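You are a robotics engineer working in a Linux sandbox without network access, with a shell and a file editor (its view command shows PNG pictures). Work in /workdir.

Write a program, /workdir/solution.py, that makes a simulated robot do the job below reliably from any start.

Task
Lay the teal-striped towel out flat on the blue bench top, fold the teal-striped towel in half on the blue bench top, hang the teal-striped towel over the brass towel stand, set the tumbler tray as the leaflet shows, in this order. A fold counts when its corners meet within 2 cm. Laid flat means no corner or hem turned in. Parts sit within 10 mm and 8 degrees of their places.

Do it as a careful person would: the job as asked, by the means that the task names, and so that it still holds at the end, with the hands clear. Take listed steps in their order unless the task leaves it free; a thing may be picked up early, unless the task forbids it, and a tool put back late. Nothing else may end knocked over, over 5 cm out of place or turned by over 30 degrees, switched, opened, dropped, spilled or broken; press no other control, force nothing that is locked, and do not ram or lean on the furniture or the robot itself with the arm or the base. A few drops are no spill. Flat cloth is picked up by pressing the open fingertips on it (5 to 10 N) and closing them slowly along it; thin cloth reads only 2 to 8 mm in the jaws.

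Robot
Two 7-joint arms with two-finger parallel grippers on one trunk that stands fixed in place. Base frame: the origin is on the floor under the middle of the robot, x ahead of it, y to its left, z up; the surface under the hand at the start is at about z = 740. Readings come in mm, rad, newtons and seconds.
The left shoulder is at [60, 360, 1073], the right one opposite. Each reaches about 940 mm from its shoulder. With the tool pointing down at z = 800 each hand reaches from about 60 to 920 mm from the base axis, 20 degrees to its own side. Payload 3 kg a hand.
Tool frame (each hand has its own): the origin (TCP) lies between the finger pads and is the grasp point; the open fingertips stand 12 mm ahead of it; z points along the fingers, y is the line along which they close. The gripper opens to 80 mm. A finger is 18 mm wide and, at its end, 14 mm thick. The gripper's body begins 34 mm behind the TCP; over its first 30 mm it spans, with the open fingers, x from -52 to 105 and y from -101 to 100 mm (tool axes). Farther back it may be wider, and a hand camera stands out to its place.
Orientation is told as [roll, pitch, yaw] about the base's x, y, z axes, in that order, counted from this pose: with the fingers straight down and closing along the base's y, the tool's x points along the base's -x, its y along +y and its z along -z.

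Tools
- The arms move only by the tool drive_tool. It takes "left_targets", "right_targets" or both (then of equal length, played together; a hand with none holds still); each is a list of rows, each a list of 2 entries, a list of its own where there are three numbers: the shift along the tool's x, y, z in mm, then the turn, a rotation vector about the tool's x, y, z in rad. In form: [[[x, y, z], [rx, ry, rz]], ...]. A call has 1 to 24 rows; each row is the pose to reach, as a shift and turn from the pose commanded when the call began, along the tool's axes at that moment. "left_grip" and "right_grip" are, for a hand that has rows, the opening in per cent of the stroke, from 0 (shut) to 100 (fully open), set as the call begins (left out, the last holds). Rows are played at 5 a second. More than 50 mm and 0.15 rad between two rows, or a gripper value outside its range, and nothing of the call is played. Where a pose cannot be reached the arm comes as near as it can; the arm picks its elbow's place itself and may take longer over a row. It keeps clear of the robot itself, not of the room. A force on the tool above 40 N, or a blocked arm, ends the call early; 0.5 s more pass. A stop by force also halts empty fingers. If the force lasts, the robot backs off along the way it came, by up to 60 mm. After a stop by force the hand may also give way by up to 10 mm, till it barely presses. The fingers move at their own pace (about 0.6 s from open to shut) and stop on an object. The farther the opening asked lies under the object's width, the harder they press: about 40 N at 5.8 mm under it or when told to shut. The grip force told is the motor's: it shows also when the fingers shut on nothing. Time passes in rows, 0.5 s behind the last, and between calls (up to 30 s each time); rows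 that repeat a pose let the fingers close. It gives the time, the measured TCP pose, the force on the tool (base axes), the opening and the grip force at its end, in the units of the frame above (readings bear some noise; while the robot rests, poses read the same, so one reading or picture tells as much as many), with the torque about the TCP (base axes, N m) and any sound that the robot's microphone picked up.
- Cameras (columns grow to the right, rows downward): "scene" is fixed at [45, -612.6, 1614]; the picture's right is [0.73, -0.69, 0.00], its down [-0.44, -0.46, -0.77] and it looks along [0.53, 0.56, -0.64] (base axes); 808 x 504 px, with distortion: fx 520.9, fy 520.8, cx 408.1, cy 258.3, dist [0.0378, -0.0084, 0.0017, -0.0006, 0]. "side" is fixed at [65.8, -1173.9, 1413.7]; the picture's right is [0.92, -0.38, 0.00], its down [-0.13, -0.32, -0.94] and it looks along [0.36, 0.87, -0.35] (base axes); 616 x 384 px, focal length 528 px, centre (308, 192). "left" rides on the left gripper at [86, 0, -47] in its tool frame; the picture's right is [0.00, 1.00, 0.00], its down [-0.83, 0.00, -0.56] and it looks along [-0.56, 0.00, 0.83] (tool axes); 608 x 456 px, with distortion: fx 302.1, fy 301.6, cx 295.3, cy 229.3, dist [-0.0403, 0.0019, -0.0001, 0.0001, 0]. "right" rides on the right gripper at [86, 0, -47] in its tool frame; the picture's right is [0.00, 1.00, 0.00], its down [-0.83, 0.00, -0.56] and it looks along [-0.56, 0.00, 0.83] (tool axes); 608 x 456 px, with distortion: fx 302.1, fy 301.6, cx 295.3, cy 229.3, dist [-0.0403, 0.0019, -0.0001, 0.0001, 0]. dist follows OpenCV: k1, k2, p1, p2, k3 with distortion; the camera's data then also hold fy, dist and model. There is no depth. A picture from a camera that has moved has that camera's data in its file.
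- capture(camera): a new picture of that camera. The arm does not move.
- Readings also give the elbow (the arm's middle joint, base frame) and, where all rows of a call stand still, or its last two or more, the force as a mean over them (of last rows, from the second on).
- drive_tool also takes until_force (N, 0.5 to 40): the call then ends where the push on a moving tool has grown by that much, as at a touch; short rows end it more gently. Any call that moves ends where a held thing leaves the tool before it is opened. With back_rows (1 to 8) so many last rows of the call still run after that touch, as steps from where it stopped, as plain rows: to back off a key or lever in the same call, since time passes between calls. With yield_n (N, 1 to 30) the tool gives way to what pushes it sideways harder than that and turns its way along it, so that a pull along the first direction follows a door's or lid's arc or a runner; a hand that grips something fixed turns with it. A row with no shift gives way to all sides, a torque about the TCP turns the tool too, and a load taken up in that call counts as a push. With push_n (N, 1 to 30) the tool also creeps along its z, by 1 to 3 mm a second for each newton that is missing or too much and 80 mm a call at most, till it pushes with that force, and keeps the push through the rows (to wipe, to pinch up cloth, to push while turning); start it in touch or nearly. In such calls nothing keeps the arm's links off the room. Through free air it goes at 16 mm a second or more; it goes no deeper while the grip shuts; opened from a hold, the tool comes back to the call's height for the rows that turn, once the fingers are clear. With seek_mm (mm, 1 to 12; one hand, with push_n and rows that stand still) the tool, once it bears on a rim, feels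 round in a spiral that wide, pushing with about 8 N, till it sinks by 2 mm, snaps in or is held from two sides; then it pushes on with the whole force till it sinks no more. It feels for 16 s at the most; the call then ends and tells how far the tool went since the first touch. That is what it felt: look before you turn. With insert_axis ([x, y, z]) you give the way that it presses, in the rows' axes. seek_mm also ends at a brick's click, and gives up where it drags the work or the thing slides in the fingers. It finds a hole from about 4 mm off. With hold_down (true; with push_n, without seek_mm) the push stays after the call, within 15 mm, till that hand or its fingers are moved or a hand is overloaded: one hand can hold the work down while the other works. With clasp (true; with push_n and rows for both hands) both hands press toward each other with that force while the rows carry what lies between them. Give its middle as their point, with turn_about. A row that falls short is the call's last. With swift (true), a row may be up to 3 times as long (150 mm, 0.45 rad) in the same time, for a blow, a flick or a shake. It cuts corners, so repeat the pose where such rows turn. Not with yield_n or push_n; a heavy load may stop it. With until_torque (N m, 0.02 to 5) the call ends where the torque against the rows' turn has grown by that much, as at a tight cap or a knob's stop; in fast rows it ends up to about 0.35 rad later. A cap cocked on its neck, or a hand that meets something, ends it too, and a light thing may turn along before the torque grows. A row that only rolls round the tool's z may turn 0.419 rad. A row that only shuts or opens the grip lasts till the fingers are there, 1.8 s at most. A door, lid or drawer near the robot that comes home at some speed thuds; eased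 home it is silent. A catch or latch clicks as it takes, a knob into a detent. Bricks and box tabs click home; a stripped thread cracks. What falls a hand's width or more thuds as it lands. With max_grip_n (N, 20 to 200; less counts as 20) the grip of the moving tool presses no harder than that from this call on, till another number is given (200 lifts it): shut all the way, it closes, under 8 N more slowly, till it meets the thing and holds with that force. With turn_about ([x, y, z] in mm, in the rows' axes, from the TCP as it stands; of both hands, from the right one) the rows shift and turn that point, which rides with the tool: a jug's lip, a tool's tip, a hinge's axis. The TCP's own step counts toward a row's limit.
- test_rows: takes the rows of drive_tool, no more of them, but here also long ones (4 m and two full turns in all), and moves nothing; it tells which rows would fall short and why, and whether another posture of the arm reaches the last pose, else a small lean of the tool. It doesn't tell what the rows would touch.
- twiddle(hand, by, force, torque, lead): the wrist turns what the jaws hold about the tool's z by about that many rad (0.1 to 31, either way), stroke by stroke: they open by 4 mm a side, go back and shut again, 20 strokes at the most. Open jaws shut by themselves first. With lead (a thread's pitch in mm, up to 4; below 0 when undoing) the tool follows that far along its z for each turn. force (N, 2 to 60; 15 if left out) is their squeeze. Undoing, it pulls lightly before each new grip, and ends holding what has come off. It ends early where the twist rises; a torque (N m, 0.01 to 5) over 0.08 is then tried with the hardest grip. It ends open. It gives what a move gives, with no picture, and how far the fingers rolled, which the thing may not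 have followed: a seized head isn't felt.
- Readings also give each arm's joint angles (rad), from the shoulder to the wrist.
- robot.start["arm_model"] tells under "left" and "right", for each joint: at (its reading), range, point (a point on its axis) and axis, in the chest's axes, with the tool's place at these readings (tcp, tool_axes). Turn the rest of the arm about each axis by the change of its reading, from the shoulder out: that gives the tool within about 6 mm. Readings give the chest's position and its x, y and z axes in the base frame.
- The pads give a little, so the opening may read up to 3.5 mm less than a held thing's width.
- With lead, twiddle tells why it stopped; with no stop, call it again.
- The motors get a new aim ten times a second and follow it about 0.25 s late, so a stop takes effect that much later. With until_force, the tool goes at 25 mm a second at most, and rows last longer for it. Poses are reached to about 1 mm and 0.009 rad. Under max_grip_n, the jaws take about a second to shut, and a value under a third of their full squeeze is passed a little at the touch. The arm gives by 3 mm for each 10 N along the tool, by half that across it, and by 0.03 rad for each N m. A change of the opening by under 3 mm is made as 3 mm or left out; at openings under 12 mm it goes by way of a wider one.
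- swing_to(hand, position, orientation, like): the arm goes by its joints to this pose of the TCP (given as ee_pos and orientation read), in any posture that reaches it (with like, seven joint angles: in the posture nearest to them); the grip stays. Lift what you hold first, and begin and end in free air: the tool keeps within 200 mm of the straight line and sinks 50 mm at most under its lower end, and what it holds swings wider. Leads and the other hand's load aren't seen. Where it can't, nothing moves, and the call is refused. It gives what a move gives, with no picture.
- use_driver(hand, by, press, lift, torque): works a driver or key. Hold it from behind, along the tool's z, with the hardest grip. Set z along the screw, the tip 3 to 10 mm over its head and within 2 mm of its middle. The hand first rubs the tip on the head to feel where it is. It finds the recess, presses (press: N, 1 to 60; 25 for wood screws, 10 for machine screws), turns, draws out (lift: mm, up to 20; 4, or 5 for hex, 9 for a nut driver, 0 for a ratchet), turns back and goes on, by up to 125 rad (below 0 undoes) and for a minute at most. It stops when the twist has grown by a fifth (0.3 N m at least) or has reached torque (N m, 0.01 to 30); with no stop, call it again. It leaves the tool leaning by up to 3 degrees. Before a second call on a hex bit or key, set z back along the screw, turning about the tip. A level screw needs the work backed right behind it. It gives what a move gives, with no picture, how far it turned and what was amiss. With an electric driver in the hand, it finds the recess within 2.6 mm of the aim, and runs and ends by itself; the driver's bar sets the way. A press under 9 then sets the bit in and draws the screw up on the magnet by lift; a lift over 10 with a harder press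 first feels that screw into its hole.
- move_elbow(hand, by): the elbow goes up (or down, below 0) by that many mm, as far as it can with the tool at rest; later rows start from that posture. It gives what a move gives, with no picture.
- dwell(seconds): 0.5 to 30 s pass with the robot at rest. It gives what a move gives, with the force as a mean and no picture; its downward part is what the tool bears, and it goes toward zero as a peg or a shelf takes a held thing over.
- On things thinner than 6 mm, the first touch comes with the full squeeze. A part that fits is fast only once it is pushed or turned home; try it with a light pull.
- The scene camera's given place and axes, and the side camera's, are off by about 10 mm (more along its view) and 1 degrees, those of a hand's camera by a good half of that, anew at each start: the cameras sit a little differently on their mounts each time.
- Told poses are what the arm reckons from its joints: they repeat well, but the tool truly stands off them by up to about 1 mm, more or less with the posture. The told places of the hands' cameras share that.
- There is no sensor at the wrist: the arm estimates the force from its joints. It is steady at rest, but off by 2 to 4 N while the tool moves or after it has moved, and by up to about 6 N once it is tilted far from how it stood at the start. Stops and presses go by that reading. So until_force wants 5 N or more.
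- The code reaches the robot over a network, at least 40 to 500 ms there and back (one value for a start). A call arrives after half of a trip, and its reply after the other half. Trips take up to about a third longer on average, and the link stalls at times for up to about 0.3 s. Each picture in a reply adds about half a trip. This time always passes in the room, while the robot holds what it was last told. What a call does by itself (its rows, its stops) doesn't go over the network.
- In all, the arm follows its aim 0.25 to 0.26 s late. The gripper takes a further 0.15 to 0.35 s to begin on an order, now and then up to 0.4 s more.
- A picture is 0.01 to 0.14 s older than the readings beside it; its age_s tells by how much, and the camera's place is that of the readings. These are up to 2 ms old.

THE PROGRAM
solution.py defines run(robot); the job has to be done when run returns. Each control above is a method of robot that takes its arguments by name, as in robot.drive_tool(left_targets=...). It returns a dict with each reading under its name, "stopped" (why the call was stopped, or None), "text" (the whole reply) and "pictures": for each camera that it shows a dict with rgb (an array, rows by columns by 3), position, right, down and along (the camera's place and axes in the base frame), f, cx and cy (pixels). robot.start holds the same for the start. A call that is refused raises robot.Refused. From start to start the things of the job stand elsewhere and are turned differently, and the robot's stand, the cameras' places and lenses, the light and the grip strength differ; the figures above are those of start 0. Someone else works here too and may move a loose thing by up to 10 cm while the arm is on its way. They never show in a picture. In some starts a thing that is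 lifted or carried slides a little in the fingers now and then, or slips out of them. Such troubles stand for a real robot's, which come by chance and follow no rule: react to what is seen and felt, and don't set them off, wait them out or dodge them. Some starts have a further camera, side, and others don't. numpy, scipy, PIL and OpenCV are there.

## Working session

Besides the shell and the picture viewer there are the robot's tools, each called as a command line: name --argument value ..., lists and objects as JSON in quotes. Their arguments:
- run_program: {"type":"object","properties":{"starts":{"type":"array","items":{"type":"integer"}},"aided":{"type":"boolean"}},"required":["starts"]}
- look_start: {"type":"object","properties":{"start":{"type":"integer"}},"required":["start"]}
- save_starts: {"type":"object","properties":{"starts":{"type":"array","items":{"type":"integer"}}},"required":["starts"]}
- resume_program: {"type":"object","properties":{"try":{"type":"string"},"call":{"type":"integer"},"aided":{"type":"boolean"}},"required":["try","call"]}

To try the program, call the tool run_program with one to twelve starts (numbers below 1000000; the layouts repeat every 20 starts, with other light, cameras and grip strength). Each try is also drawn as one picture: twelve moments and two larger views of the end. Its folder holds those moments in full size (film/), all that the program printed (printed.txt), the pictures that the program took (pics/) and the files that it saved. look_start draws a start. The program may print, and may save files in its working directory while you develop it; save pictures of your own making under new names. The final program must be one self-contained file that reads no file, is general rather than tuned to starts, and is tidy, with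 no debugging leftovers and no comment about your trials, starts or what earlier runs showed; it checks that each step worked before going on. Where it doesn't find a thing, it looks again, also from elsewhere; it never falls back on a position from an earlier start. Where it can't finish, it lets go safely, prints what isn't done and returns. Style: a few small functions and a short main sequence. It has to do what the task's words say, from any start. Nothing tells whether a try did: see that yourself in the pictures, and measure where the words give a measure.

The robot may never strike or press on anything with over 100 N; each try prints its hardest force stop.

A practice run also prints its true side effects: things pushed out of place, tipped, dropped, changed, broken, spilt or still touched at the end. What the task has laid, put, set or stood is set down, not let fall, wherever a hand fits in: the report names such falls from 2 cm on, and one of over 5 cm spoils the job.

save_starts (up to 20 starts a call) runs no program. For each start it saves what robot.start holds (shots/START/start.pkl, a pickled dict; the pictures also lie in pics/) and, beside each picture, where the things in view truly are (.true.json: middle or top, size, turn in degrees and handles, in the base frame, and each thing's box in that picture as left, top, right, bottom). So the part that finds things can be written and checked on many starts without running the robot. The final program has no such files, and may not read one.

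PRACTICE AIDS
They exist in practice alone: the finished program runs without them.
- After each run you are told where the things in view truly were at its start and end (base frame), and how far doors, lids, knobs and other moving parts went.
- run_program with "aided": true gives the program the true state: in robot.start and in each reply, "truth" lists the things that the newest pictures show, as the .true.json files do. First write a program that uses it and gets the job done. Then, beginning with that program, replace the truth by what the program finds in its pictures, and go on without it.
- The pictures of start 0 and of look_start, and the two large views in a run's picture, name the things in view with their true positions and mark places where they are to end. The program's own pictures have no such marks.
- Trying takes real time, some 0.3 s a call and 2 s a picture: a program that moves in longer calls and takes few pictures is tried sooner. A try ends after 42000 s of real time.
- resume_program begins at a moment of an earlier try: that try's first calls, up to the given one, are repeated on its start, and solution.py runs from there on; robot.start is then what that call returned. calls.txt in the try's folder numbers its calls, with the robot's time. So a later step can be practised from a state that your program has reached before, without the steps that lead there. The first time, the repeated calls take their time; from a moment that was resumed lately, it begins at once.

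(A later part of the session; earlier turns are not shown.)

```bash
cd /workdir && ls && cat make.sh && wc -l src/*.py && cat src/p1.py
```

```text
base.py
lib0.py
make.sh
montage.py
pics
runs
sheet.py
shots
solution.py
src
start0
t1.py
tmp
#!/bin/bash
# make.sh [dev tail files...]
cd /workdir; cat src/p[1-9].py "$@" > solution.py; python3 -m pyflakes solution.py 2>/dev/null; python3 -c "import ast;ast.parse(open('solution.py').read())"; wc -l solution.py
   33 src/dev.py
  361 src/p1.py
  140 src/p2.py
   76 src/p3.py
  266 src/p4.py
   90 src/p5.py
   18 src/t.py
  984 total
"""Lay a towel flat, fold it, hang it over its stand, then set the tumbler tray.

Lengths are in mm and angles in degrees, in the base frame. A hand's pose is
[x, y, z, roll, pitch, yaw]; the place of a thing on the bench is [x, y, yaw].
"""
import itertools
from collections import namedtuple

import cv2
import numpy as np
from scipy.optimize import least_squares
from scipy.spatial.transform import Rotation

HANDS = ("left", "right")
SHOULDER = {"left": np.array([60, 360, 1073]), "right": np.array([60, -360, 1073])}
MID_YAW = {"left": -65, "right": 65}       # middle of each wrist's travel
CAMERA = np.array([86, 0, -47])            # hand camera in the tool frame
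CAMERA_TILT = 34                           # between its view and the fingers

BENCH = 740
CLOTH = BENCH + 4
TOWEL_LENGTH, TOWEL_WIDTH = 480, 300
INSET = 20                                 # a corner is pinched this far inside both edges
RAIL, RAIL_LENGTH = BENCH + 213, 360
LEAFLET_SLOPE, LEAFLET_HEIGHT = np.tan(np.radians(30)), 262
TRAY_FLOOR, RINGS = BENCH + 6, (47, -47)   # ring centres along the tray
MAT_RADIUS, MAT_CENTRE, SLOTS = 38, BENCH + 44, (22, -22)
GLASS_HEIGHT = 85


class Setback(Exception):
    """A step did not come out as it should."""


# ------------------------------------------------------------------ geometry

def unit(yaw):
    return np.array([np.cos(np.radians(yaw)), np.sin(np.radians(yaw))])


def bearing(vector):
    return np.degrees(np.arctan2(vector[1], vector[0]))


def wrap(angle, middle=0, period=360):
    return (angle - middle + period / 2) % period - period / 2 + middle


def ramp(value, low, high):
    return np.clip((value - low) / (high - low), 0, 1)


def lattice(*ticks):
    return np.array(list(itertools.product(*ticks)), float)


def rod(start, end, count):
    return np.linspace(start, end, count)


def ring(radius, z, count=16):
    return np.array([[*(radius * unit(a)), z] for a in np.arange(count) * 360 / count])


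def put(points, places):
    """Points of a thing's own frame in the base frame, for one place or many."""
    x, y, yaw = np.moveaxis(np.asarray(places, float)[..., None], -2, 0)
    u, v, z = np.asarray(points, float).T
    cos, sin = np.cos(np.radians(yaw)), np.sin(np.radians(yaw))
    return np.stack(np.broadcast_arrays(x + u * cos - v * sin, y + u * sin + v * cos, z), -1)


def axes_of(pose):
    turn = Rotation.from_euler("xyz", np.asarray(pose)[..., 3:], degrees=True)
    return turn.as_matrix() @ np.diag([-1, 1, -1])


def hand_pose(xy, z, yaw, pitch=0, roll=0):
    return np.array([xy[0], xy[1], z, roll, pitch, yaw], float)


def shifted(pose, dx=0, dy=0, dz=0):
    return pose + [dx, dy, dz, 0, 0, 0]


def backed_off(pose, distance):
    return shifted(pose, *(-distance * axes_of(pose)[:, 2]))


def viewpoint(xy, distance, yaw=0, tilt=5, z=BENCH):
    """The hand's pose from which its camera looks at a point, `tilt` off the vertical."""
    pose = hand_pose(xy, z, yaw, CAMERA_TILT - tilt)
    sight = np.array([-np.sin(np.radians(CAMERA_TILT)), 0, np.cos(np.radians(CAMERA_TILT))])
    return shifted(pose, *(-axes_of(pose) @ (CAMERA + distance * sight)))


# ------------------------------------------------------------------ pictures

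class View:
    """A hand camera's picture, with the correction of that camera's mount."""

    def __init__(self, picture, mount=np.zeros(6)):
        told = np.column_stack([picture[key] for key in ("right", "down", "along")])
        self.origin = picture["position"] + told @ mount[3:]
        self.axes = told @ Rotation.from_rotvec(mount[:3]).as_matrix()
        self.lens = np.array([[picture["f"], 0, picture["cx"]],
                              [0, picture.get("fy", picture["f"]), picture["cy"]], [0, 0, 1]])
        self.dist = np.array(picture.get("dist", np.zeros(5)), float)
        self.rgb = np.asarray(picture["rgb"])
        self.maps = {}

    def pixels(self, points):
        x, y, z = np.moveaxis((points - self.origin) @ self.axes, -1, 0)
        x, y = x / np.maximum(z, 1), y / np.maximum(z, 1)
        r2 = np.minimum(x * x + y * y, 3)
        gain = 1 + self.dist[0] * r2 + self.dist[1] * r2 * r2
        return np.stack([x * gain, y * gain], -1) * np.diag(self.lens)[:2] + self.lens[:2, 2]

    def rays(self, pixels):
        """Unit directions in the camera's own axes."""
        flat = cv2.undistortPoints(pixels.reshape(-1, 1, 2), self.lens, self.dist)[:, 0]
        rays = np.column_stack([flat, np.ones(len(flat))])
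        return rays / np.linalg.norm(rays, axis=1, keepdims=True)

    def read(self, image, points):
        """The image's values where the points appear; NaN outside the picture."""
        pixels = self.pixels(points).astype(np.float32).reshape(-1, 2)
        rows = np.resize(pixels, (len(pixels) // 1000 + 1, 1000, 2))
        values = cv2.remap(image, rows, None, cv2.INTER_LINEAR, borderValue=(np.nan,) * 3)
        return values.reshape(-1, *image.shape[2:])[:len(pixels)].reshape(
            points.shape[:-1] + image.shape[2:])

    def logs(self):
        return np.log(cv2.GaussianBlur(self.rgb.astype(np.float32), (0, 0), 0.7) + 2)

    def classify(self, tint, pose, opening):
        """Rate each pixel from 0 to 1 for each material, by its colour against the bench's."""
        logs = self.logs()
        red, blue = (logs[..., c] - logs[..., 1] - tint[c] for c in (0, 2))
        bench = ramp(np.hypot(red, blue), 0.09, 0.04)
        light = logs[..., 1] - np.median(logs[..., 1][bench >= min(1, bench.max())])
        white = ramp(light + 1.5 * np.clip(red - blue, 0, 0.2), 0.35, 0.55) * ramp(blue, -0.35, -0.25)
        teal = ramp(red - 0.8 * blue, -0.05, -0.25)
        warm = ramp(red, 0.12, 0.22) * ramp(blue, -0.25, -0.4)
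        maps = {"bench": bench * ramp(light, 0.5, 0.35), "teal": teal, "warm": warm,
                "stripe": ramp(red - 0.8 * blue, 0.12, -0.05),
                "cloth": np.minimum(white + teal, 1),
                "mat": warm * ramp(blue, -0.65, -0.95),
                "brass": warm * ramp(red, 0.45, 0.35),
                "green": ramp(blue, -0.08, -0.2) * ramp(red, 0.04, -0.04) * (1 - teal),
                "brown": ramp(red, 0.15, 0.35) * ramp(red + blue, -0.12, 0.02),
                "tray": ramp(red, 0.03, 0.07) * ramp(red - blue, 0.45, 0.35) * ramp(light, 0.3, 0.1)}
        hidden = np.zeros(light.shape, np.float32)
        for side in (1, -1):
            finger = [[x, side * (opening / 2 + y), z] for x in (-12, 12)
                      for y, z in ((-4, 14), (17, 14), (-4, -12), (17, -4), (8, -34), (46, -34))]
            outline = self.pixels(pose[:3] + finger @ axes_of(pose).T).astype(np.int32)
            cv2.fillConvexPoly(hidden, cv2.convexHull(outline), np.nan)
        self.maps = {name: (cv2.GaussianBlur(image, (0, 0), 0.7) + hidden).astype(np.float32)
                     for name, image in maps.items()}
        return self


def bench_tint(views):
    """Log colour of the bench against its green: the bluest wide area in one camera's pictures."""
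    spots = lattice(range(250, 900, 10), range(-600, 500, 10), [BENCH])
    colours = np.concatenate([view.read(view.logs(), spots) for view in views])
    colours = (colours - colours[:, 1:2])[~np.isnan(colours[:, 0])]
    blueness = colours[:, 2] - colours[:, 0]
    return np.median(colours[abs(blueness - np.percentile(blueness, 85)) < 0.06], axis=0)


def match_features(views):
    """Features seen in two views: the two views' numbers and the ray in each."""
    found = []
    for view in views:
        grey = cv2.cvtColor(view.rgb, cv2.COLOR_RGB2GRAY)
        keys, looks = cv2.SIFT_create(1200, contrastThreshold=0.015).detectAndCompute(grey, None)
        found.append((view.rays(cv2.KeyPoint_convert(keys) - 0.25), looks))
    pairs = [(i, j, found[i][0][best.queryIdx], found[j][0][best.trainIdx])
             for i, j in itertools.combinations(range(len(views)), 2)
             for best, second in cv2.BFMatcher().knnMatch(found[i][1], found[j][1], k=2)
             if best.distance < 0.8 * second.distance]
    return [np.array(column) for column in zip(*pairs)]


def calibrate(shots):
    """The mounts that make the matched rays of (hand, picture) shots meet, and where they meet."""
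    first, second, ray_a, ray_b = match_features([View(picture) for _, picture in shots])
    spread = np.tile(np.repeat([0.01, 7], 3), 2)

    def meet(guess):
        mounts = dict(zip(HANDS, (guess * spread).reshape(2, 6)))
        views = [View(picture, mounts[hand]) for hand, picture in shots]
        axes, origins = np.array([v.axes for v in views]), np.array([v.origin for v in views])
        a, b = np.einsum("nij,nj->ni", axes[first], ray_a), np.einsum("nij,nj->ni", axes[second], ray_b)
        base, normal = origins[second] - origins[first], np.cross(a, b)
        size = np.linalg.norm(normal, axis=1)
        s, t = ((np.cross(base, ray) * normal).sum(1) / size ** 2 for ray in (b, a))
        miss = views[0].lens[0, 0] * (base * normal).sum(1) / size / np.hypot(s, t)
        sound = (size > 0.1) & (np.minimum(s, t) > 200) & (np.minimum(s, t) < 1600)
        return miss, sound, origins[first] + a * s[:, None], mounts

    guess = np.zeros(12)
    for gate, scale in ((15, 3), (4, 0.5), (1.5, 0.5)):
        miss, sound = meet(guess)[:2]
        keep = sound & (abs(miss) < gate)
        guess = least_squares(lambda g: np.r_[meet(g)[0][keep] / scale, g], guess, loss="soft_l1").x
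    points, mounts = meet(guess)[2:]
    return mounts, points[keep]


# ------------------------------------------------------------ finding things

# A model has a landmark, which must show its material, and cues: each is a material,
# points of the thing that show it and points beside the thing that do not.
Model = namedtuple("Model", "material landmark cues")
Match = namedtuple("Match", "place score")


def glass_points(margin=0):
    return np.concatenate([ring(r + margin, BENCH + z) for r, z in ((29, 2), (27, 42), (24, 84))])


def glass_model(colour):
    return Model(colour, [0, 0, BENCH + 42], [(colour, glass_points(-3), None)])


def mat_arcs(slots, *radii):
    return np.array([[r * c, slot, MAT_CENTRE + r * s] for slot in slots for r in radii
                     for c, s in map(unit, range(0, 181, 18))]).reshape(-1, 3)


def rack_model(slots):
    return Model("warm", [0, 0, BENCH + 20], [("mat", mat_arcs(slots, 27, 31, 35), mat_arcs(slots, 39, 43))])


def mat_model(z):
    return Model("mat", [0, 0, z], [("mat", np.r_[ring(31, z), ring(35, z)], np.r_[ring(39, z), ring(43, z)])])


def outline(half_x, half_y, z, count=10):
    corners = [[half_x * i, half_y * j, z] for i, j in ((1, 1), (-1, 1), (-1, -1), (1, -1), (1, 1))]
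    return np.concatenate([rod(a, b, count) for a, b in zip(corners, corners[1:])])


def tray_model():
    def rims(z, *margins):
        return np.concatenate([outline(100 + m, 53 + m, z) for m in margins])
    return Model("tray", [0, 0, TRAY_FLOOR], [("tray", rims(BENCH + 7, -2, -8), rims(BENCH + 4, 3, 9))])


def stand_points(count):
    ends = [[-RAIL_LENGTH / 2, 0, RAIL], [RAIL_LENGTH / 2, 0, RAIL]]
    return np.concatenate([rod(*ends, count)] + [rod(end, [*end[:2], BENCH + 5], count) for end in ends])


def stand_model():
    skin = np.concatenate([stand_points(10) + offset for offset in 4 * np.r_[np.eye(3), -np.eye(3)]])
    return Model("brass", [0, 0, RAIL], [("brass", skin, None)])


def patch(side, along, across=(3, 9, 16), z=CLOTH):
    """Points of the towel, given from a corner along its long edge and across, in the frame
    of that corner's pinch point: x runs in along the long edge, the hem toward y * side."""
    return (lattice(along, across, [z]) - [INSET, INSET, 0]) * [1, side, 1]


def stripe_cue(side, across, z=CLOTH):
    return "stripe", patch(side, (19, 22, 42, 63, 73), across, z), patch(side, (5, 11, 29, 35, 51), across, z)


def edge_cues(side, z=CLOTH):
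    along = (3, 10, 20, 32, 50)
    return [("cloth", patch(side, (3, 9), z=z), patch(side, (-3, -7), z=z)),
            ("cloth", patch(side, along, (3, 9), z), patch(side, along, (-3, -7), z))]


def corner_model(side):
    return Model("teal", patch(side, [68], [10])[0], edge_cues(side) + [stripe_cue(side, (3, 9, 16))])


def crease_model(side):
    return Model("cloth", [0, 0, CLOTH + 8], edge_cues(side, CLOTH + 8))


def shown(views, material, points):
    """How much each point looks like a material, as a mean over the views that see it."""
    values = np.array([view.read(view.maps[material], points) for view in views])
    seen = ~np.isnan(values)
    return np.where(seen, values, 0).sum(0) / np.maximum(seen.sum(0), min(len(views), 2))


def score(views, cues, places):
    """From 0 to 1; every cue has to fit for a high score."""
    def level(material, points):
        return 0 if points is None else shown(views, material, put(points, places)).mean(-1)
    contrasts = [level(material, on) - level(material, off) for material, on, off in cues]
    return (np.mean(contrasts, axis=0) + np.min(contrasts, axis=0)) / 2


def refine(views, cues, place, turn):
    steps = lattice((0, -1, 1), (0, -1, 1), (0, -1, 1)) * [3, 3, turn]
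    for shrink in 0.85 ** np.arange(16):
        trials = place + steps * shrink
        scores = score(views, cues, trials)
        place = trials[scores.argmax()]
    return Match(place, scores.max())


def search(views, model, spots, yaws=(0,), count=1):
    """The best matches of a model whose landmark is at one of the spots, best first."""
    there = shown(views, model.material, np.column_stack([spots, np.full(len(spots), model.landmark[2])]))
    spots = spots[np.argsort(-there)[:min((there > 0.4).sum(), 2500)]]
    if not len(spots):
        return [Match(np.zeros(3), 0)]
    places = [np.column_stack([spots - put([model.landmark], [0, 0, yaw])[0, :2], np.full(len(spots), yaw)])
              for yaw in yaws]
    scores = np.concatenate([score(views, model.cues, part) for part in places])
    places, matches = np.concatenate(places), []
    for _ in range(count):
        place = places[scores.argmax()]
        matches.append(refine(views, model.cues, place, np.ptp(yaws) / len(yaws) / 2))
        scores[np.linalg.norm(places[:, :2] - place[:2], axis=1) < 50] = -1
    return sorted(matches, key=lambda match: -match.score)


def around(xy, span, step=3):
    ticks = np.arange(-span, span + 1, step)
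    return lattice(ticks, ticks) + xy[:2]


def locate(views, model, guess, span, turn=0):
    """The best match within `span` and `turn` of a guessed place."""
    landmark = put([model.landmark], guess)[0]
    return search(views, model, around(landmark, span), guess[2] + np.linspace(-turn, turn, turn // 4 + 1))[0]


def find_front(views):
    """x of the bench's front edge."""
    xs = np.arange(120, 620, 2)
    spots = lattice(xs, range(-550, 400, 10), [BENCH]).reshape(len(xs), -1, 3)
    blue = np.median(shown(views, "bench", spots), axis=1)
    return xs[np.argmax(blue > 0.3)]


def find_leaflet(points, front):
    """The middle of the leaflet's lower edge with the way it faces, and its half width."""
    points = points[(points[:, 0] > front + 280) & (abs(points[:, 2] - BENCH - 140) < 125)]
    best = np.zeros(len(points), bool)
    for yaw in np.arange(-40, 40, 0.5):
        depth = points[:, :2] @ unit(yaw) - (points[:, 2] - BENCH) * LEAFLET_SLOPE
        near = abs(depth[:, None] - depth[::5]) < 4
        on = near[:, near.sum(0).argmax()]
        if on.sum() > best.sum():
            best, facing, distance = on, yaw, np.median(depth[on])
    if best.sum() < 30:
        raise Setback("the leaflet was not found")
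    low, high = np.percentile(points[best, :2] @ unit(facing + 90), [1, 99])
    middle = distance * unit(facing) + (low + high) / 2 * unit(facing + 90)
    return np.array([*middle, facing]), (high - low) / 2 + 30
```

```bash
cd /workdir && cat src/p2.py src/p3.py
```

```text
# ------------------------------------------------------------------ the robot

def hand_boxes(opening):
    """Boxes in the tool frame round the fingers, their links, body, camera, handle and wrist."""
    half = opening / 2
    return np.array([[[-10, -half - 15, -10], [10, half + 15, 12]],
                     [[-12, -half - 35, -34], [12, half + 35, -10]],
                     [[-52, -101, -110], [35, 101, -34]],
                     [[35, -22, -72], [108, 22, -30]],
                     [[-92, -25, -150], [0, 25, -100]],
                     [[-60, -60, -270], [60, 60, -110]]])


def box_distance(points, low, high):
    """From each point to a box; below zero inside it."""
    beyond = np.maximum(low - points, points - high)
    return np.linalg.norm(np.maximum(beyond, 0), axis=-1) + np.minimum(beyond.max(-1), 0)


def between(waypoints, step=45, turn=7.5):
    """Poses that lead through the waypoints, for one hand or for both, in small enough steps."""
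    poses = []
    for start, end in zip(waypoints, waypoints[1:]):
        change = (end - start).reshape(-1, 6)
        count = max(np.linalg.norm(change[:, :3], axis=1).max() / step, abs(change[:, 3:]).sum(1).max() / turn)
        poses.extend(np.linspace(start, end, int(np.ceil(count)) + 1)[1:])
    return np.array(poses or waypoints[-1:])


def rows_from(start, poses):
    axes = axes_of(start)
    turns = Rotation.from_matrix(axes.T @ axes_of(poses)).as_rotvec()
    return np.stack([(poses[:, :3] - start[:3]) @ axes, turns], 1).tolist()


class Cell:
    """The robot, with what it has found out about its cameras and the bench."""

    def __init__(self, robot):
        self.robot, self.state = robot, dict(robot.start)
        self.mounts, self.tints = {}, {}
        self.places, self.bodies = {}, {}
        self.front = None

    def pose(self, hand):
        roll, pitch, yaw = np.degrees(self.state[hand + "_orientation"])
        return np.array([*self.state[hand + "_ee_pos"], roll, pitch, wrap(yaw, MID_YAW[hand])])

    def width(self, hand):
        return self.state[hand + "_width"]

    def picture(self, hand):
        return self.robot.capture(camera=hand)["pictures"][hand]

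    def look(self, hand):
        view = View(self.picture(hand), self.mounts[hand])
        return view.classify(self.tints[hand], self.pose(hand), self.width(hand))

    def note(self, name, place, shape):
        self.places[name], self.bodies[name] = place, put(shape, place)

    def obstacles(self, without=()):
        return np.concatenate([body for name, body in self.bodies.items() if name not in without])

    def clearance(self, hand, poses, opening, without=()):
        """The least distance from the hand, at any of these poses, to the things on the bench."""
        points, boxes, least = self.obstacles(without), hand_boxes(opening), 60
        for pose in np.reshape(poses, (-1, 6)):
            axes = axes_of(pose)
            flange = pose[:3] - 207 * axes[:, 2]
            inward = np.cross(axes[:, 2], np.cross(SHOULDER[hand] - flange, axes[:, 2]))
            joint = flange + 88 * inward / np.linalg.norm(inward)
            local = (points[np.linalg.norm(points - pose[:3], axis=1) < 340] - pose[:3]) @ axes
            least = min(least, np.linalg.norm(points - joint, axis=1).min() - 85,
                        box_distance(local[:, None], boxes[:, 0], boxes[:, 1]).min(initial=least))
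        return least

    def reaches(self, paths):
        """Whether the hands can follow these waypoints from where they are."""
        waypoints = [np.array([self.pose(hand) for hand in paths]), *np.stack(list(paths.values()), 1)]
        poses = between(waypoints, step=1000, turn=100)
        rows = {hand + "_targets": rows_from(self.pose(hand), poses[:, i]) for i, hand in enumerate(paths)}
        return "short" not in self.robot.test_rows(**rows)["text"]

    def move(self, paths, opening=None, step=45, hold=0, **options):
        """Lead hands through their waypoints, {hand: poses}; tells whether a touch ended it."""
        starts = np.array([self.pose(hand) for hand in paths])
        poses = between([starts, *np.stack(list(paths.values()), 1)], step)
        poses = np.concatenate([poses, poses[-1:].repeat(hold, 0)])
        for part in np.array_split(poses, -(-len(poses) // 22)):
            for i, hand in enumerate(paths):
                options[hand + "_targets"] = rows_from(starts[i], part[:, i])
                if opening is not None:
                    options[hand + "_grip"] = opening / 0.8
            self.state.update(self.robot.drive_tool(**options))
            if self.state["stopped"] and "as was asked" in self.state["stopped"]:
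                return True
            if self.state["stopped"]:
                raise Setback(self.state["stopped"])
            starts = part[-1]
            missed = max(np.linalg.norm(self.pose(hand)[:3] - starts[i, :3]) for i, hand in enumerate(paths))
            if missed > 10 and "push_n" not in options:
                raise Setback("an arm did not reach its pose")
        return False

    def grip(self, hand, opening, hold=2, **options):
        self.move({hand: [self.pose(hand)]}, opening, hold=hold, **options)

    def travel(self, hand, goal, opening=None, lowest=0):
        """Go to a pose: straight where that is clear, else over the things or farther out."""
        start = self.pose(hand)

        def raised(pose, height, out):
            return shifted(pose, max(out - pose[0], 0), 0, max(height - pose[2], 0))
        routes = [[raised(start, lowest, out), raised(start, height, out), raised(goal, height, out), goal]
                  for out in (0, 420) for height in (lowest, BENCH + 180, BENCH + 260, BENCH + 340)]
        ends = self.clearance(hand, [start, goal], 80) - 2
        route = choose(routes, lambda route: self.clearance(hand, between([start, *route], 25), 80),
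                       lambda route: self.reaches({hand: route}), "move the arm", min(25, ends), min(5, ends))
        self.move({hand: route}, opening)

    def park(self, hand):
        self.travel(hand, hand_pose([420, 1.05 * SHOULDER[hand][1]], BENCH + 380, MID_YAW[hand] / 2))


def choose(options, room, usable, what, enough=15, least=3):
    """The first usable option with enough room; failing that, the usable one with the most."""
    tight = []
    for option in options:
        space = room(option)
        if space >= enough and usable(option):
            return option
        if least <= space < enough:
            tight.append((-space, len(tight), option))
    for _, _, option in sorted(tight):
        if usable(option):
            return option
    raise Setback("there is no room to " + what)


# ------------------------------------------------------------------ the survey

def stand_shape():
    feet = [ring(26, BENCH + 5) + [x, 0, 0] for x in (-RAIL_LENGTH / 2, RAIL_LENGTH / 2)]
    return np.concatenate([stand_points(24) + offset for offset in 9 * np.r_[np.eye(3), -np.eye(3)]] + feet)


def leaflet_shape(half_width):
    across, up = lattice(np.linspace(-half_width, half_width, 30), np.linspace(0, LEAFLET_HEIGHT, 18)).T
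    return np.column_stack([up * LEAFLET_SLOPE, across, BENCH + up])


def rack_shape(slots):
    return np.concatenate([outline(40, 36, BENCH + 40), mat_arcs(slots, MAT_RADIUS)])


Thing = namedtuple("Thing", "model yaws shape")
THINGS = {"stand": Thing(stand_model(), range(-15, 16, 3), stand_shape()),
          "tray": Thing(tray_model(), range(0, 180, 10), outline(100, 53, BENCH + 9, 20)),
          "rack": Thing(rack_model(SLOTS), range(-90, 90, 10), rack_shape(SLOTS)),
          "green": Thing(glass_model("green"), (0,), glass_points()),
          "brown": Thing(glass_model("brown"), (0,), glass_points())}

SURVEY = [{"left": [viewpoint([520, 150], 560)], "right": [viewpoint([570, -300], 560)]},
          {"left": [viewpoint([600, 330], 520, 35, 25)], "right": [viewpoint([600, -380], 500, -35, 25)]},
          {"left": [viewpoint([620, 40], 480, -60, 32)], "right": [viewpoint([620, -200], 480, 60, 32)]}]


def bench_spots(cell):
    """Spots of the bench that are not behind the leaflet."""
    spots = lattice(np.arange(cell.front, cell.front + 520, 4), np.arange(-720, 620, 4))
    leaflet = cell.places["leaflet"]
    depth, across = ((spots - leaflet[:2]) @ unit(leaflet[2] + turn) for turn in (0, 90))
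    return spots[(depth < 0) | (abs(across) > 220)]


def survey(cell):
    """Look over the bench, calibrate the hand cameras on it and find every thing but the towel."""
    shots = []
    for paths in [None] + SURVEY:
        if paths:
            cell.move(paths, 80, hold=1)
        shots += [(hand, cell.picture(hand), cell.pose(hand)) for hand in HANDS]
    cell.mounts, points = calibrate([shot[:2] for shot in shots])
    cell.tints = {hand: bench_tint([View(picture) for _, picture, _ in shots[i::2]])
                  for i, hand in enumerate(HANDS)}
    views = [View(picture, cell.mounts[hand]).classify(cell.tints[hand], pose, 80)
             for hand, picture, pose in shots]
    cell.front = find_front(views[2:4])
    leaflet, half_width = find_leaflet(points, cell.front)
    cell.note("leaflet", leaflet, leaflet_shape(half_width))
    for name, thing in THINGS.items():
        match = search(views, thing.model, bench_spots(cell), thing.yaws)[0]
        if match.score < 0.3:
            raise Setback("the %s was not found" % name)
        cell.note(name, match.place, thing.shape)


def recheck(cell, view):
    """Follow up loose things that a view shows to have been moved."""
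    for name in ("tray", "rack", "green", "brown"):
        thing, place = THINGS[name], cell.places[name]
        if score([view], thing.model.cues, place) < 0.3:
            match = search([view], thing.model, around(place, 120, 4), thing.yaws)[0]
            if match.score > 0.55:
                cell.note(name, match.place, thing.shape)


def overview(cell, xy, distance=470, yaw=0):
    """The left camera's view of a spot from above."""
    cell.travel("left", viewpoint(xy, distance, yaw), 80)
    view = cell.look("left")
    recheck(cell, view)
    return view
```

```bash
cd /workdir && cat src/p4.py src/p5.py src/dev.py src/t.py
```

```text
# ------------------------------------------------------------ handling cloth

# A place of the towel to pinch: how it looks, and the hand's yaw against the place's.
Grasp = namedtuple("Grasp", "model place turn")


def both(place, along, z, gap, left=(0, 0), right=(0, 0)):
    """Poses of both hands, `gap` apart across a place's x, cameras outward, with (roll, pitch)."""
    spots = put([[along, gap / 2, z], [along, -gap / 2, z]], place)
    return np.array([[*spots[0], *left, place[2] - 90], [*spots[1], *right, place[2] + 90]])


def split(waypoints):
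    return dict(zip(HANDS, np.swapaxes(waypoints, 0, 1)))


def held(cell):
    """The place midway between the hands, and the gap between them."""
    left, right = (cell.pose(hand)[:2] for hand in HANDS)
    return np.array([*(left + right) / 2, bearing(left - right) - 90]), np.linalg.norm(left - right)


def path_room(cell, waypoints, opening=20):
    paths = split(between(waypoints, 30))
    return min(cell.clearance(hand, paths[hand], opening, ["tray"]) for hand in HANDS)


def carry(cell, waypoints, step=30, **options):
    """Move both hands, which must still hold the towel afterwards."""
    touched = cell.move(split(waypoints), step=step, **options)
    if min(map(cell.width, HANDS)) < 1:
        raise Setback("the towel slipped out of the fingers")
    return touched


def touching(hand, place, turn=0, pitch=0):
    """The hand's pose with its fingertips on cloth that lies at a place."""
    height = CLOTH + 9 * abs(np.sin(np.radians(pitch)))
    return backed_off(hand_pose(place, height, wrap(place[2] + turn, MID_YAW[hand]), pitch), 12)


def approach(hand, grasp, pitch, shift=(0, 0)):
    pose = touching(hand, grasp.place + [*shift, 0], grasp.turn, pitch)
    return [backed_off(pose, distance) for distance in (100, 50, 5)]


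def relocate(view, grasp, span):
    place, fit = locate([view], grasp.model, grasp.place, span, 24)
    if fit < 0.4:
        raise Setback("the towel is not where it was seen")
    return grasp._replace(place=place)


def pinch(cell, hand, grasp, pitch, opening=36):
    """Pinch the cloth, after a close look at it."""
    for _ in range(3):
        cell.travel(hand, approach(hand, grasp, pitch)[0], opening)
        grasp = relocate(cell.look(hand), grasp, 30)
        cell.move({hand: approach(hand, grasp, pitch)[1:]})
        cell.grip(hand, opening, push_n=7)
        cell.grip(hand, 0, hold=3, push_n=7, max_grip_n=200)
        if cell.width(hand) > 1.5:
            return
        cell.move({hand: [backed_off(cell.pose(hand), 40)]})
    raise Setback("the fingers did not catch the towel")


def free_pitch(cell, hand, grasp):
    return choose((0, 10, 20, 30), lambda pitch: cell.clearance(hand, approach(hand, grasp, pitch), 36, ["tray"]),
                  lambda pitch: cell.reaches({hand: approach(hand, grasp, pitch)}), "pinch the towel")


def slide(cell, spot, shift):
    """Slide the towel along the bench under the left hand's open fingertips."""
    def path(turn, pitch):
        grasp = Grasp(None, np.array([*spot, 0]), turn)
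        return approach("left", grasp, pitch) + approach("left", grasp, pitch, shift)[::-1]

    way = choose([path(turn, pitch) for turn in (-90, 0, -45) for pitch in (0, 20)],
                 lambda way: cell.clearance("left", between(way, 25), 70, ["tray"]),
                 lambda way: cell.reaches({"left": way}), "slide the towel")
    cell.travel("left", way[0], 70)
    cell.move({"left": way[1:3]})
    cell.grip("left", 70, push_n=7)
    cell.move({"left": [shifted(cell.pose("left"), *shift)]}, step=12, push_n=7)
    cell.move({"left": way[-1:]})


def give_way(pose, lean):
    """The right hand, holding the towel, leans out of the left arm's way."""
    return pose + [0, 0, 1.5 * lean, lean, 0, 0]


def plan_pair(cell, grasps, lean, waiting):
    """The least slide of the towel that lets both hands get at it, and the hands' pitches."""
    def paths(option):
        shift = option[:2]
        left, right = (approach(hand, grasps[hand], pitch, shift) for hand, pitch in zip(HANDS, option[2:]))
        return {"left": [shifted(waiting, *shift)] * 4 + left, "right": right + [give_way(right[-1], lean)] * 4}

    def room(option):
        return min(cell.clearance(hand, paths(option)[hand][part], 36, ["tray"])
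                   for hand, part in (("left", slice(4, 7)), ("right", slice(0, 4))))
    spare = np.clip(min(grasp.place[0] for grasp in grasps.values()) - cell.front - 25, 0, 120)
    options = lattice(-np.arange(0, spare + 1, 20), range(-60, 201, 20),
                      (10, 20, 30) if lean else (0, 20, 35), (0,) if lean else (0, 20))
    options = options[np.argsort(np.linalg.norm(options[:, :2], axis=1), kind="stable")]
    return choose(options, room, lambda option: cell.reaches(paths(option)), "take the towel")


def take_pair(cell, grasps, inward, lean=0, opening=36):
    """Pinch the two ends of an edge; `inward` leads from it into the towel."""
    for _ in range(3):
        waiting = hand_pose(grasps["left"].place[:2] + [-60, 160 + 4 * lean], BENCH + 330, -90 - 2 * lean)
        *shift, left_pitch, right_pitch = plan_pair(cell, grasps, lean, waiting)
        if not any(shift):
            cell.travel("left", waiting)
            pinch(cell, "right", grasps["right"], right_pitch, opening)
            if lean:
                cell.move({"right": [give_way(cell.pose("right"), lean)]})
            return pinch(cell, "left", grasps["left"], left_pitch, opening)
        middle = np.mean([grasp.place[:2] for grasp in grasps.values()], axis=0)
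        shift = np.array(shift) * (1 + 12 / np.hypot(*shift))
        slide(cell, middle + 130 * inward, shift)
        view = overview(cell, middle + shift + 80 * inward, 420)
        grasps = {hand: relocate(view, grasp._replace(place=grasp.place + [*shift, 0]), 60)
                  for hand, grasp in grasps.items()}
    raise Setback("the towel did not slide")


def release(cell, poses, outward, opening=44):
    """Let go of two corners so that they fall outward, and rise."""
    away = poses + [*(outward * opening / 2), 0, 0, 0, 0]
    cell.move(split(np.linspace(poses, away, 5)), opening)
    cell.move({hand: [backed_off(pose, 60)] for hand, pose in zip(HANDS, away)})


# ------------------------------------------------------------ laying it flat

# The towel's own frame has x across it and y along it. Its corners by their signs:
CORNERS = NEAR_LEFT, NEAR_RIGHT, FAR_LEFT, FAR_RIGHT = (-1, 1), (-1, -1), (1, 1), (1, -1)
HALF_TOWEL = np.array([TOWEL_WIDTH, TOWEL_LENGTH]) / 2
# The hands' way as they lay the towel down toward the robot: x in its frame, z and their lean back.
LAY = [(185, 1030, 20), (145, 1002, 20), (20, 885, 10), (-75, 800, 0), (-103, 772, 0)]


def model_of(corner):
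    return corner_model(-corner[0] * corner[1])


def corner_place(place, corner):
    spot = put([[*((HALF_TOWEL - INSET) * corner), 0]], place)[0]
    return np.array([*spot[:2], place[2] - 90 * corner[1]])


def find_corners(cell, middle):
    """The best match for each corner of a towel that lies round a spot, in a heap or flat."""
    cell.park("right")
    view = overview(cell, middle)
    return {corner: locate([view], model_of(corner), np.array([*(middle[:2] + [0, 100 * corner[1]]), -90 * corner[1]]),
                           240, 56) for corner in CORNERS}


def flat_place(corners):
    """The place of a towel whose corners show it to lie flat, else None."""
    spots = np.array([corners[corner].place[:2] for corner in CORNERS])
    place = np.array([*spots.mean(0), bearing(np.array(CORNERS)[:, 1] @ spots) - 90])
    errors = np.linalg.norm(spots - [corner_place(place, corner)[:2] for corner in CORNERS], axis=1)
    print("flat", [round(float(m.score), 2) for m in corners.values()], errors.round(), place.round())
    return place if min(match.score for match in corners.values()) > 0.5 and errors.max() < 22 else None


def bench_room(cell, places, without=()):
    """How far the flat towel, at each place, keeps from the things on the bench and from its edge."""
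    points = cell.obstacles(without)
    offsets = points[None, points[:, 2] < BENCH + 45, :2] - places[:, None, :2]
    local = np.stack([(offsets * unit(places[:, 2] + turn).T[:, None]).sum(-1) for turn in (0, 90)], -1)
    to_edge = put(outline(*HALF_TOWEL, 0, 2), places)[..., 0].min(1) - cell.front
    return np.minimum(box_distance(local, -HALF_TOWEL, HALF_TOWEL).min(1), to_edge)


def lay_path(cell, place, gap=440):
    """The left hand leans away from the stand as far as it must to pass the rail."""
    to_rail = cell.places["stand"][1] - corner_place(place, NEAR_LEFT)[1]
    pitch = np.interp(to_rail, [75, 92, 112, 132], [45, 35, 20, 0])
    return [both(place, along, z, gap, (lean, pitch), (-lean, 0)) for along, z, lean in LAY]


def plan_flat(cell):
    """The place for the flat towel, between the stand and the other things."""
    beside = cell.places["stand"][1] - TOWEL_LENGTH / 2
    places = lattice(cell.front + np.arange(170, 275, 10), beside - np.arange(40, 150, 5), range(-15, 16, 5))
    cramp = np.linalg.norm(put([[-130, -220, 0]], places)[:, 0, :2] - SHOULDER["right"][:2], axis=1)
    merit = (np.minimum(bench_room(cell, places), 25) + np.minimum(bench_room(cell, places, ["tray"]), 15)
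             + 0.2 * np.minimum(cramp, 290)
             - 0.5 * abs(places[:, 2]) - 0.05 * places[:, 0] - 0.05 * abs(places[:, 1] - beside + 90))
    return choose(places[np.argsort(-merit)][:400], lambda place: path_room(cell, lay_path(cell, place)),
                  lambda place: cell.reaches(split(lay_path(cell, place))), "lay the towel out", enough=10)


def take_near_edge(cell, corners):
    """Pinch the left corner and draw it aside, which bares the right one; then pinch that."""
    left, right = (Grasp(model_of(corner), corners[corner].place, 0) for corner in (NEAR_LEFT, NEAR_RIGHT))
    pinch(cell, "left", left, free_pitch(cell, "left", left))
    aside = hand_pose([left.place[0], cell.places["stand"][1] - 150], BENCH + 90, -90)
    cell.move({"left": [backed_off(cell.pose("left"), 30), aside]}, step=25)
    guess = right.place
    if corners[NEAR_RIGHT].score < 0.5:
        guess = np.array([*(left.place[:2] + 200 * unit(left.place[2])), 80])
    cell.travel("right", viewpoint(guess, 300, 75, CAMERA_TILT - 10), 80)
    right = right._replace(place=locate([cell.look("right")], right.model, guess, 120, 56).place)
    pinch(cell, "right", right, free_pitch(cell, "right", right))


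def take_far_edge(cell, corners):
    grasps = {hand: Grasp(model_of(corner), corners[corner].place, 0)
              for hand, corner in zip(HANDS, (FAR_LEFT, FAR_RIGHT))}
    take_pair(cell, grasps, -unit(bearing(grasps["left"].place - grasps["right"].place) - 90))


def spread(cell, place):
    """Lift the towel by the two corners in the hands, stretch it and lay it down at a place."""
    start, gap = held(cell)
    carry(cell, [both([*start[:2], place[2]], 0, BENCH + 200, min(gap, 360)), both(place, 100, BENCH + 380, 390)])
    taut = carry(cell, [both(place, 100, BENCH + 380, 442)], step=5, until_force=10)
    path = lay_path(cell, place, held(cell)[1] - 10 * taut - 4)
    carry(cell, path[:1], hold=2)
    carry(cell, path[1:], step=20)
    release(cell, path[-1], -unit(place[2]))


def slide_clear(cell, place):
    """Slide the flat towel off whatever it lies against; tells whether that was needed."""
    shifts = lattice(range(-60, 61, 10), range(0, 101, 10), [0])
    room = bench_room(cell, place + shifts)
    shift = shifts[np.argmax(np.minimum(room, 10) - 0.05 * np.linalg.norm(shifts, axis=1))]
    needed = bench_room(cell, place[None])[0] < min(-3, room.max() - 8)
    if needed:
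        slide(cell, put([[0, 110, 0]], place)[0, :2], shift[:2])
    return needed


def lay_flat(cell):
    """Lay the towel out flat; gives its corners. A corner that stays turned in is freed by
    laying the towel anew from its other long edge."""
    middle, laid = np.array([cell.front + 180, cell.places["stand"][1] - 330]), False
    for attempt in range(6):
        corners = find_corners(cell, middle)
        place = flat_place(corners)
        if place is not None:
            if attempt > 3 or not slide_clear(cell, place):
                return corners
            continue
        near, far = (min(corners[side, 1].score, corners[side, -1].score) for side in (-1, 1))
        if max(corners[NEAR_LEFT].score, far) < 0.4:
            raise Setback("no corner of the towel shows")
        place = plan_flat(cell)
        if far > 0.6 and (laid or far > near + 0.15):
            take_far_edge(cell, corners)
        else:
            take_near_edge(cell, corners)
        spread(cell, place)
        middle, laid = place[:2], True
    raise Setback("the towel does not lie flat")


# ---------------------------------------------------------------- folding it

HEM_GAP = TOWEL_WIDTH - 2 * INSET
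# The hands' way (x from the lower hem, z) as they lay the towel away from the robot and fold it back.
FOLD = [(-45, 1235), (5, 1205), (60, 1168), (275, 980), (215, 930), (115, 860)]


def turn_path(cell, place):
    """Lift the towel by its hem and turn it until the hem faces the robot."""
    start, end = held(cell)[0], np.array([*put([[FOLD[0][0], 0, 0]], place)[0, :2], place[2]])
    pitch, roll = cell.pose("left")[4], cell.pose("right")[3]
    return [both(start + (end - start) * [moved, moved, turned], 0, z, HEM_GAP - 12,
                 (0, pitch * (1 - turned)), (roll * (1 - turned), 0))
            for moved, turned, z in ((0.1, 0, 860), (0.45, 0.25, 1020), (0.8, 0.6, 1170), (1, 1, FOLD[0][1]))]


def fold_path(place):
    return [both(place, along, z, HEM_GAP - 6) for along, z in FOLD]


def plan_fold(cell):
    """The place for the middle of the lower hem, with room to pinch the crease later."""
    def path(place):
        return fold_path(place) + [both(place, 40, BENCH + 30, HEM_GAP), both(place, 240, BENCH + 20, HEM_GAP)]
    places = lattice(max(cell.front + 30, 280) + np.arange(0, 81, 20),
                     cell.places["stand"][1] - np.array([275, 295, 315, 335]), [0])
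    return choose(places, lambda place: path_room(cell, path(place), 44),
                  lambda place: cell.reaches(split(turn_path(cell, place) + path(place))), "fold the towel")


def hem_corners(views, hem, span):
    """The pinch points of a hem's left and right corner, each from its own view."""
    guesses = put([[INSET, HEM_GAP / 2, hem[2]], [INSET, -HEM_GAP / 2, hem[2]]], hem)
    matches = [locate([view], corner_model(side), guess, span, 16) for view, side, guess in zip(views, (-1, 1), guesses)]
    corners = np.array([match.place[:2] for match in matches])
    if min(match.score for match in matches) < 0.5 or abs(np.linalg.norm(corners[0] - corners[1]) - HEM_GAP) > 25:
        raise Setback("a corner of the hem is turned in")
    return corners


def hem_place(corners):
    yaw = bearing(corners[0] - corners[1]) - 90
    return np.array([*(corners.mean(0) - INSET * unit(yaw)), yaw])


def fold(cell, corners):
    """Fold the flat towel hem to hem; gives the place of the hems' middle."""
    grasps = {"left": Grasp(model_of(FAR_RIGHT), corners[FAR_RIGHT].place, 90),
              "right": Grasp(model_of(NEAR_RIGHT), corners[NEAR_RIGHT].place, -90)}
    take_pair(cell, grasps, unit(bearing(grasps["left"].place - grasps["right"].place) + 90), lean=25)
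    hem = plan_fold(cell)
    carry(cell, turn_path(cell, hem), hold=4)
    carry(cell, fold_path(hem), step=20)
    lower = hem_corners([cell.look(hand) for hand in HANDS], hem, 60)
    hem = hem_place(lower)
    path = [both(hem, along, z, HEM_GAP - 4) for along, z in ((68, 800), (44, 774))]
    carry(cell, path, step=15)
    release(cell, path[-1], -unit(hem[2]))
    cell.park("right")
    view = overview(cell, put([[100, 0, 0]], hem)[0], 380)
    upper = hem_corners([view, view], hem, 40)
    print("fold error", (upper - lower).round())
    if np.linalg.norm(upper - lower, axis=1).max() > 17:
        raise Setback("the corners of the fold do not meet")
    return hem


# ---------------------------------------------------------------- hanging it

# The hands' way over the rail: how far they are on its near side (-y), z, and the left one's roll.
DRAPE = [(140, 1205, 20), (-22, 1205, 20), (-22, 1082, 10), (25, 1062, 0),
         (75, 1025, -20), (100, 960, -40), (72, 882, -45)]
RIGHT_ROLL = 75


def drape_path(place, gap):
    """Poses in which the cloth leaves both hands' fingertips along one line."""
    return [np.array([backed_off(pose, 20) for pose in both(place, along, z - 20, gap, (roll, 10), (RIGHT_ROLL, 0))])
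            for along, z, roll in DRAPE]


def hang(cell, hem):
    """Take the folded towel by its crease and hang it over the rail."""
    creases = put([[TOWEL_LENGTH / 2 - INSET, side * HEM_GAP / 2, hem[2] + 180] for side in (1, -1)], hem)
    view = cell.look("left")
    grasps = {hand: relocate(view, Grasp(crease_model(side), place, 90 * side), 40)
              for hand, side, place in zip(HANDS, (1, -1), creases)}
    take_pair(cell, grasps, -unit(hem[2]))


# ---- dev
import time, pickle, traceback
np.set_printoptions(precision=1, suppress=True, linewidth=200)
SNAP = {}
def say(cell, *a):
    print('[%5.1f]' % cell.state['time_s'], *a)
def truth(cell, rep):
    for t in rep.get('truth') or []:
        if 'own_corners' in t: say(cell, 'TRUTH', t['own_corners'], t['lies_open'], t['top_z'])
def snap(cell, *cams):
    for c in cams:
        if c == 'side' and 'side' not in cell.cams: c = 'scene'
        truth(cell, cell.robot.capture(camera=c))
def traced(name, before=(), after=(), show=True):
    f = globals()[name]
    def g(cell, *a, **k):
        snap(cell, *before); t = time.process_time()
        r = f(cell, *a, **k)
        if show: say(cell, name, *[x for x in a if isinstance(x, str)], '' if r is None or isinstance(r, View) else r, 'L', cell.pose('left'), cell.width('left'), 'R', cell.pose('right'), cell.width('right'), 'cpu %.1f' % (time.process_time() - t))
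        snap(cell, *[a[0] if c == 'hand' else c for c in after])
        return r
    globals()[name] = g
_locate = locate
def locate(views, model, guess, span, turn=0):
    m = _locate(views, model, guess, span, turn); print('    locate', model.material, np.array(guess), '->', m.place, '%.2f' % m.score); return m
def dump(cell, tag, **extra):
    pickle.dump(dict(mounts=cell.mounts, tints=cell.tints, places=cell.places, bodies=cell.bodies, front=cell.front, **extra), open(tag + '.pkl', 'wb'))
    say(cell, 'CHECKPOINT', tag)
def make_cell(robot):
    cell = Cell(robot); cell.cams = list(robot.start.get('pictures', {}))
    return cell
traced('survey'); traced('pinch', after=['hand']); traced('plan_flat'); traced('slide'); traced('carry'); traced('release'); traced('plan_pair'); traced('plan_fold'); traced('overview', show=False)
def run(robot):
    cell = make_cell(robot)
    try:
        survey(cell); dump(cell, 'survey')
        corners = lay_flat(cell); snap(cell, 'side'); dump(cell, 'flat', corners={k: tuple(v) for k, v in corners.items()})
        hem = fold(cell, corners); snap(cell, 'side'); dump(cell, 'fold', hem=hem)
        creases = put([[TOWEL_LENGTH / 2 - INSET, side * HEM_GAP / 2, hem[2] + 180] for side in (1, -1)], hem)
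        view = cell.look("left")
        for side, place in zip((1, -1), creases): locate([view], crease_model(side), place, 40, 24)
        st = cell.places['stand']
        for dx in (0, -15):
            p = drape_path([st[0] + dx, st[1], -90], 254)
            way = [both(hem, 150, 1030, 254), (both(hem, 100, 1130, 254) + p[0]) / 2] + p
            rows = {h + '_targets': rows_from(cell.pose(h), split(way)[h]) for h in HANDS}
            print('drape', dx, path_room(cell, p), robot.test_rows(**rows)['text'])
    except Setback as e:
        say(cell, 'SETBACK', e); traceback.print_exc(limit=-3); snap(cell, 'side', 'left', 'right')
```

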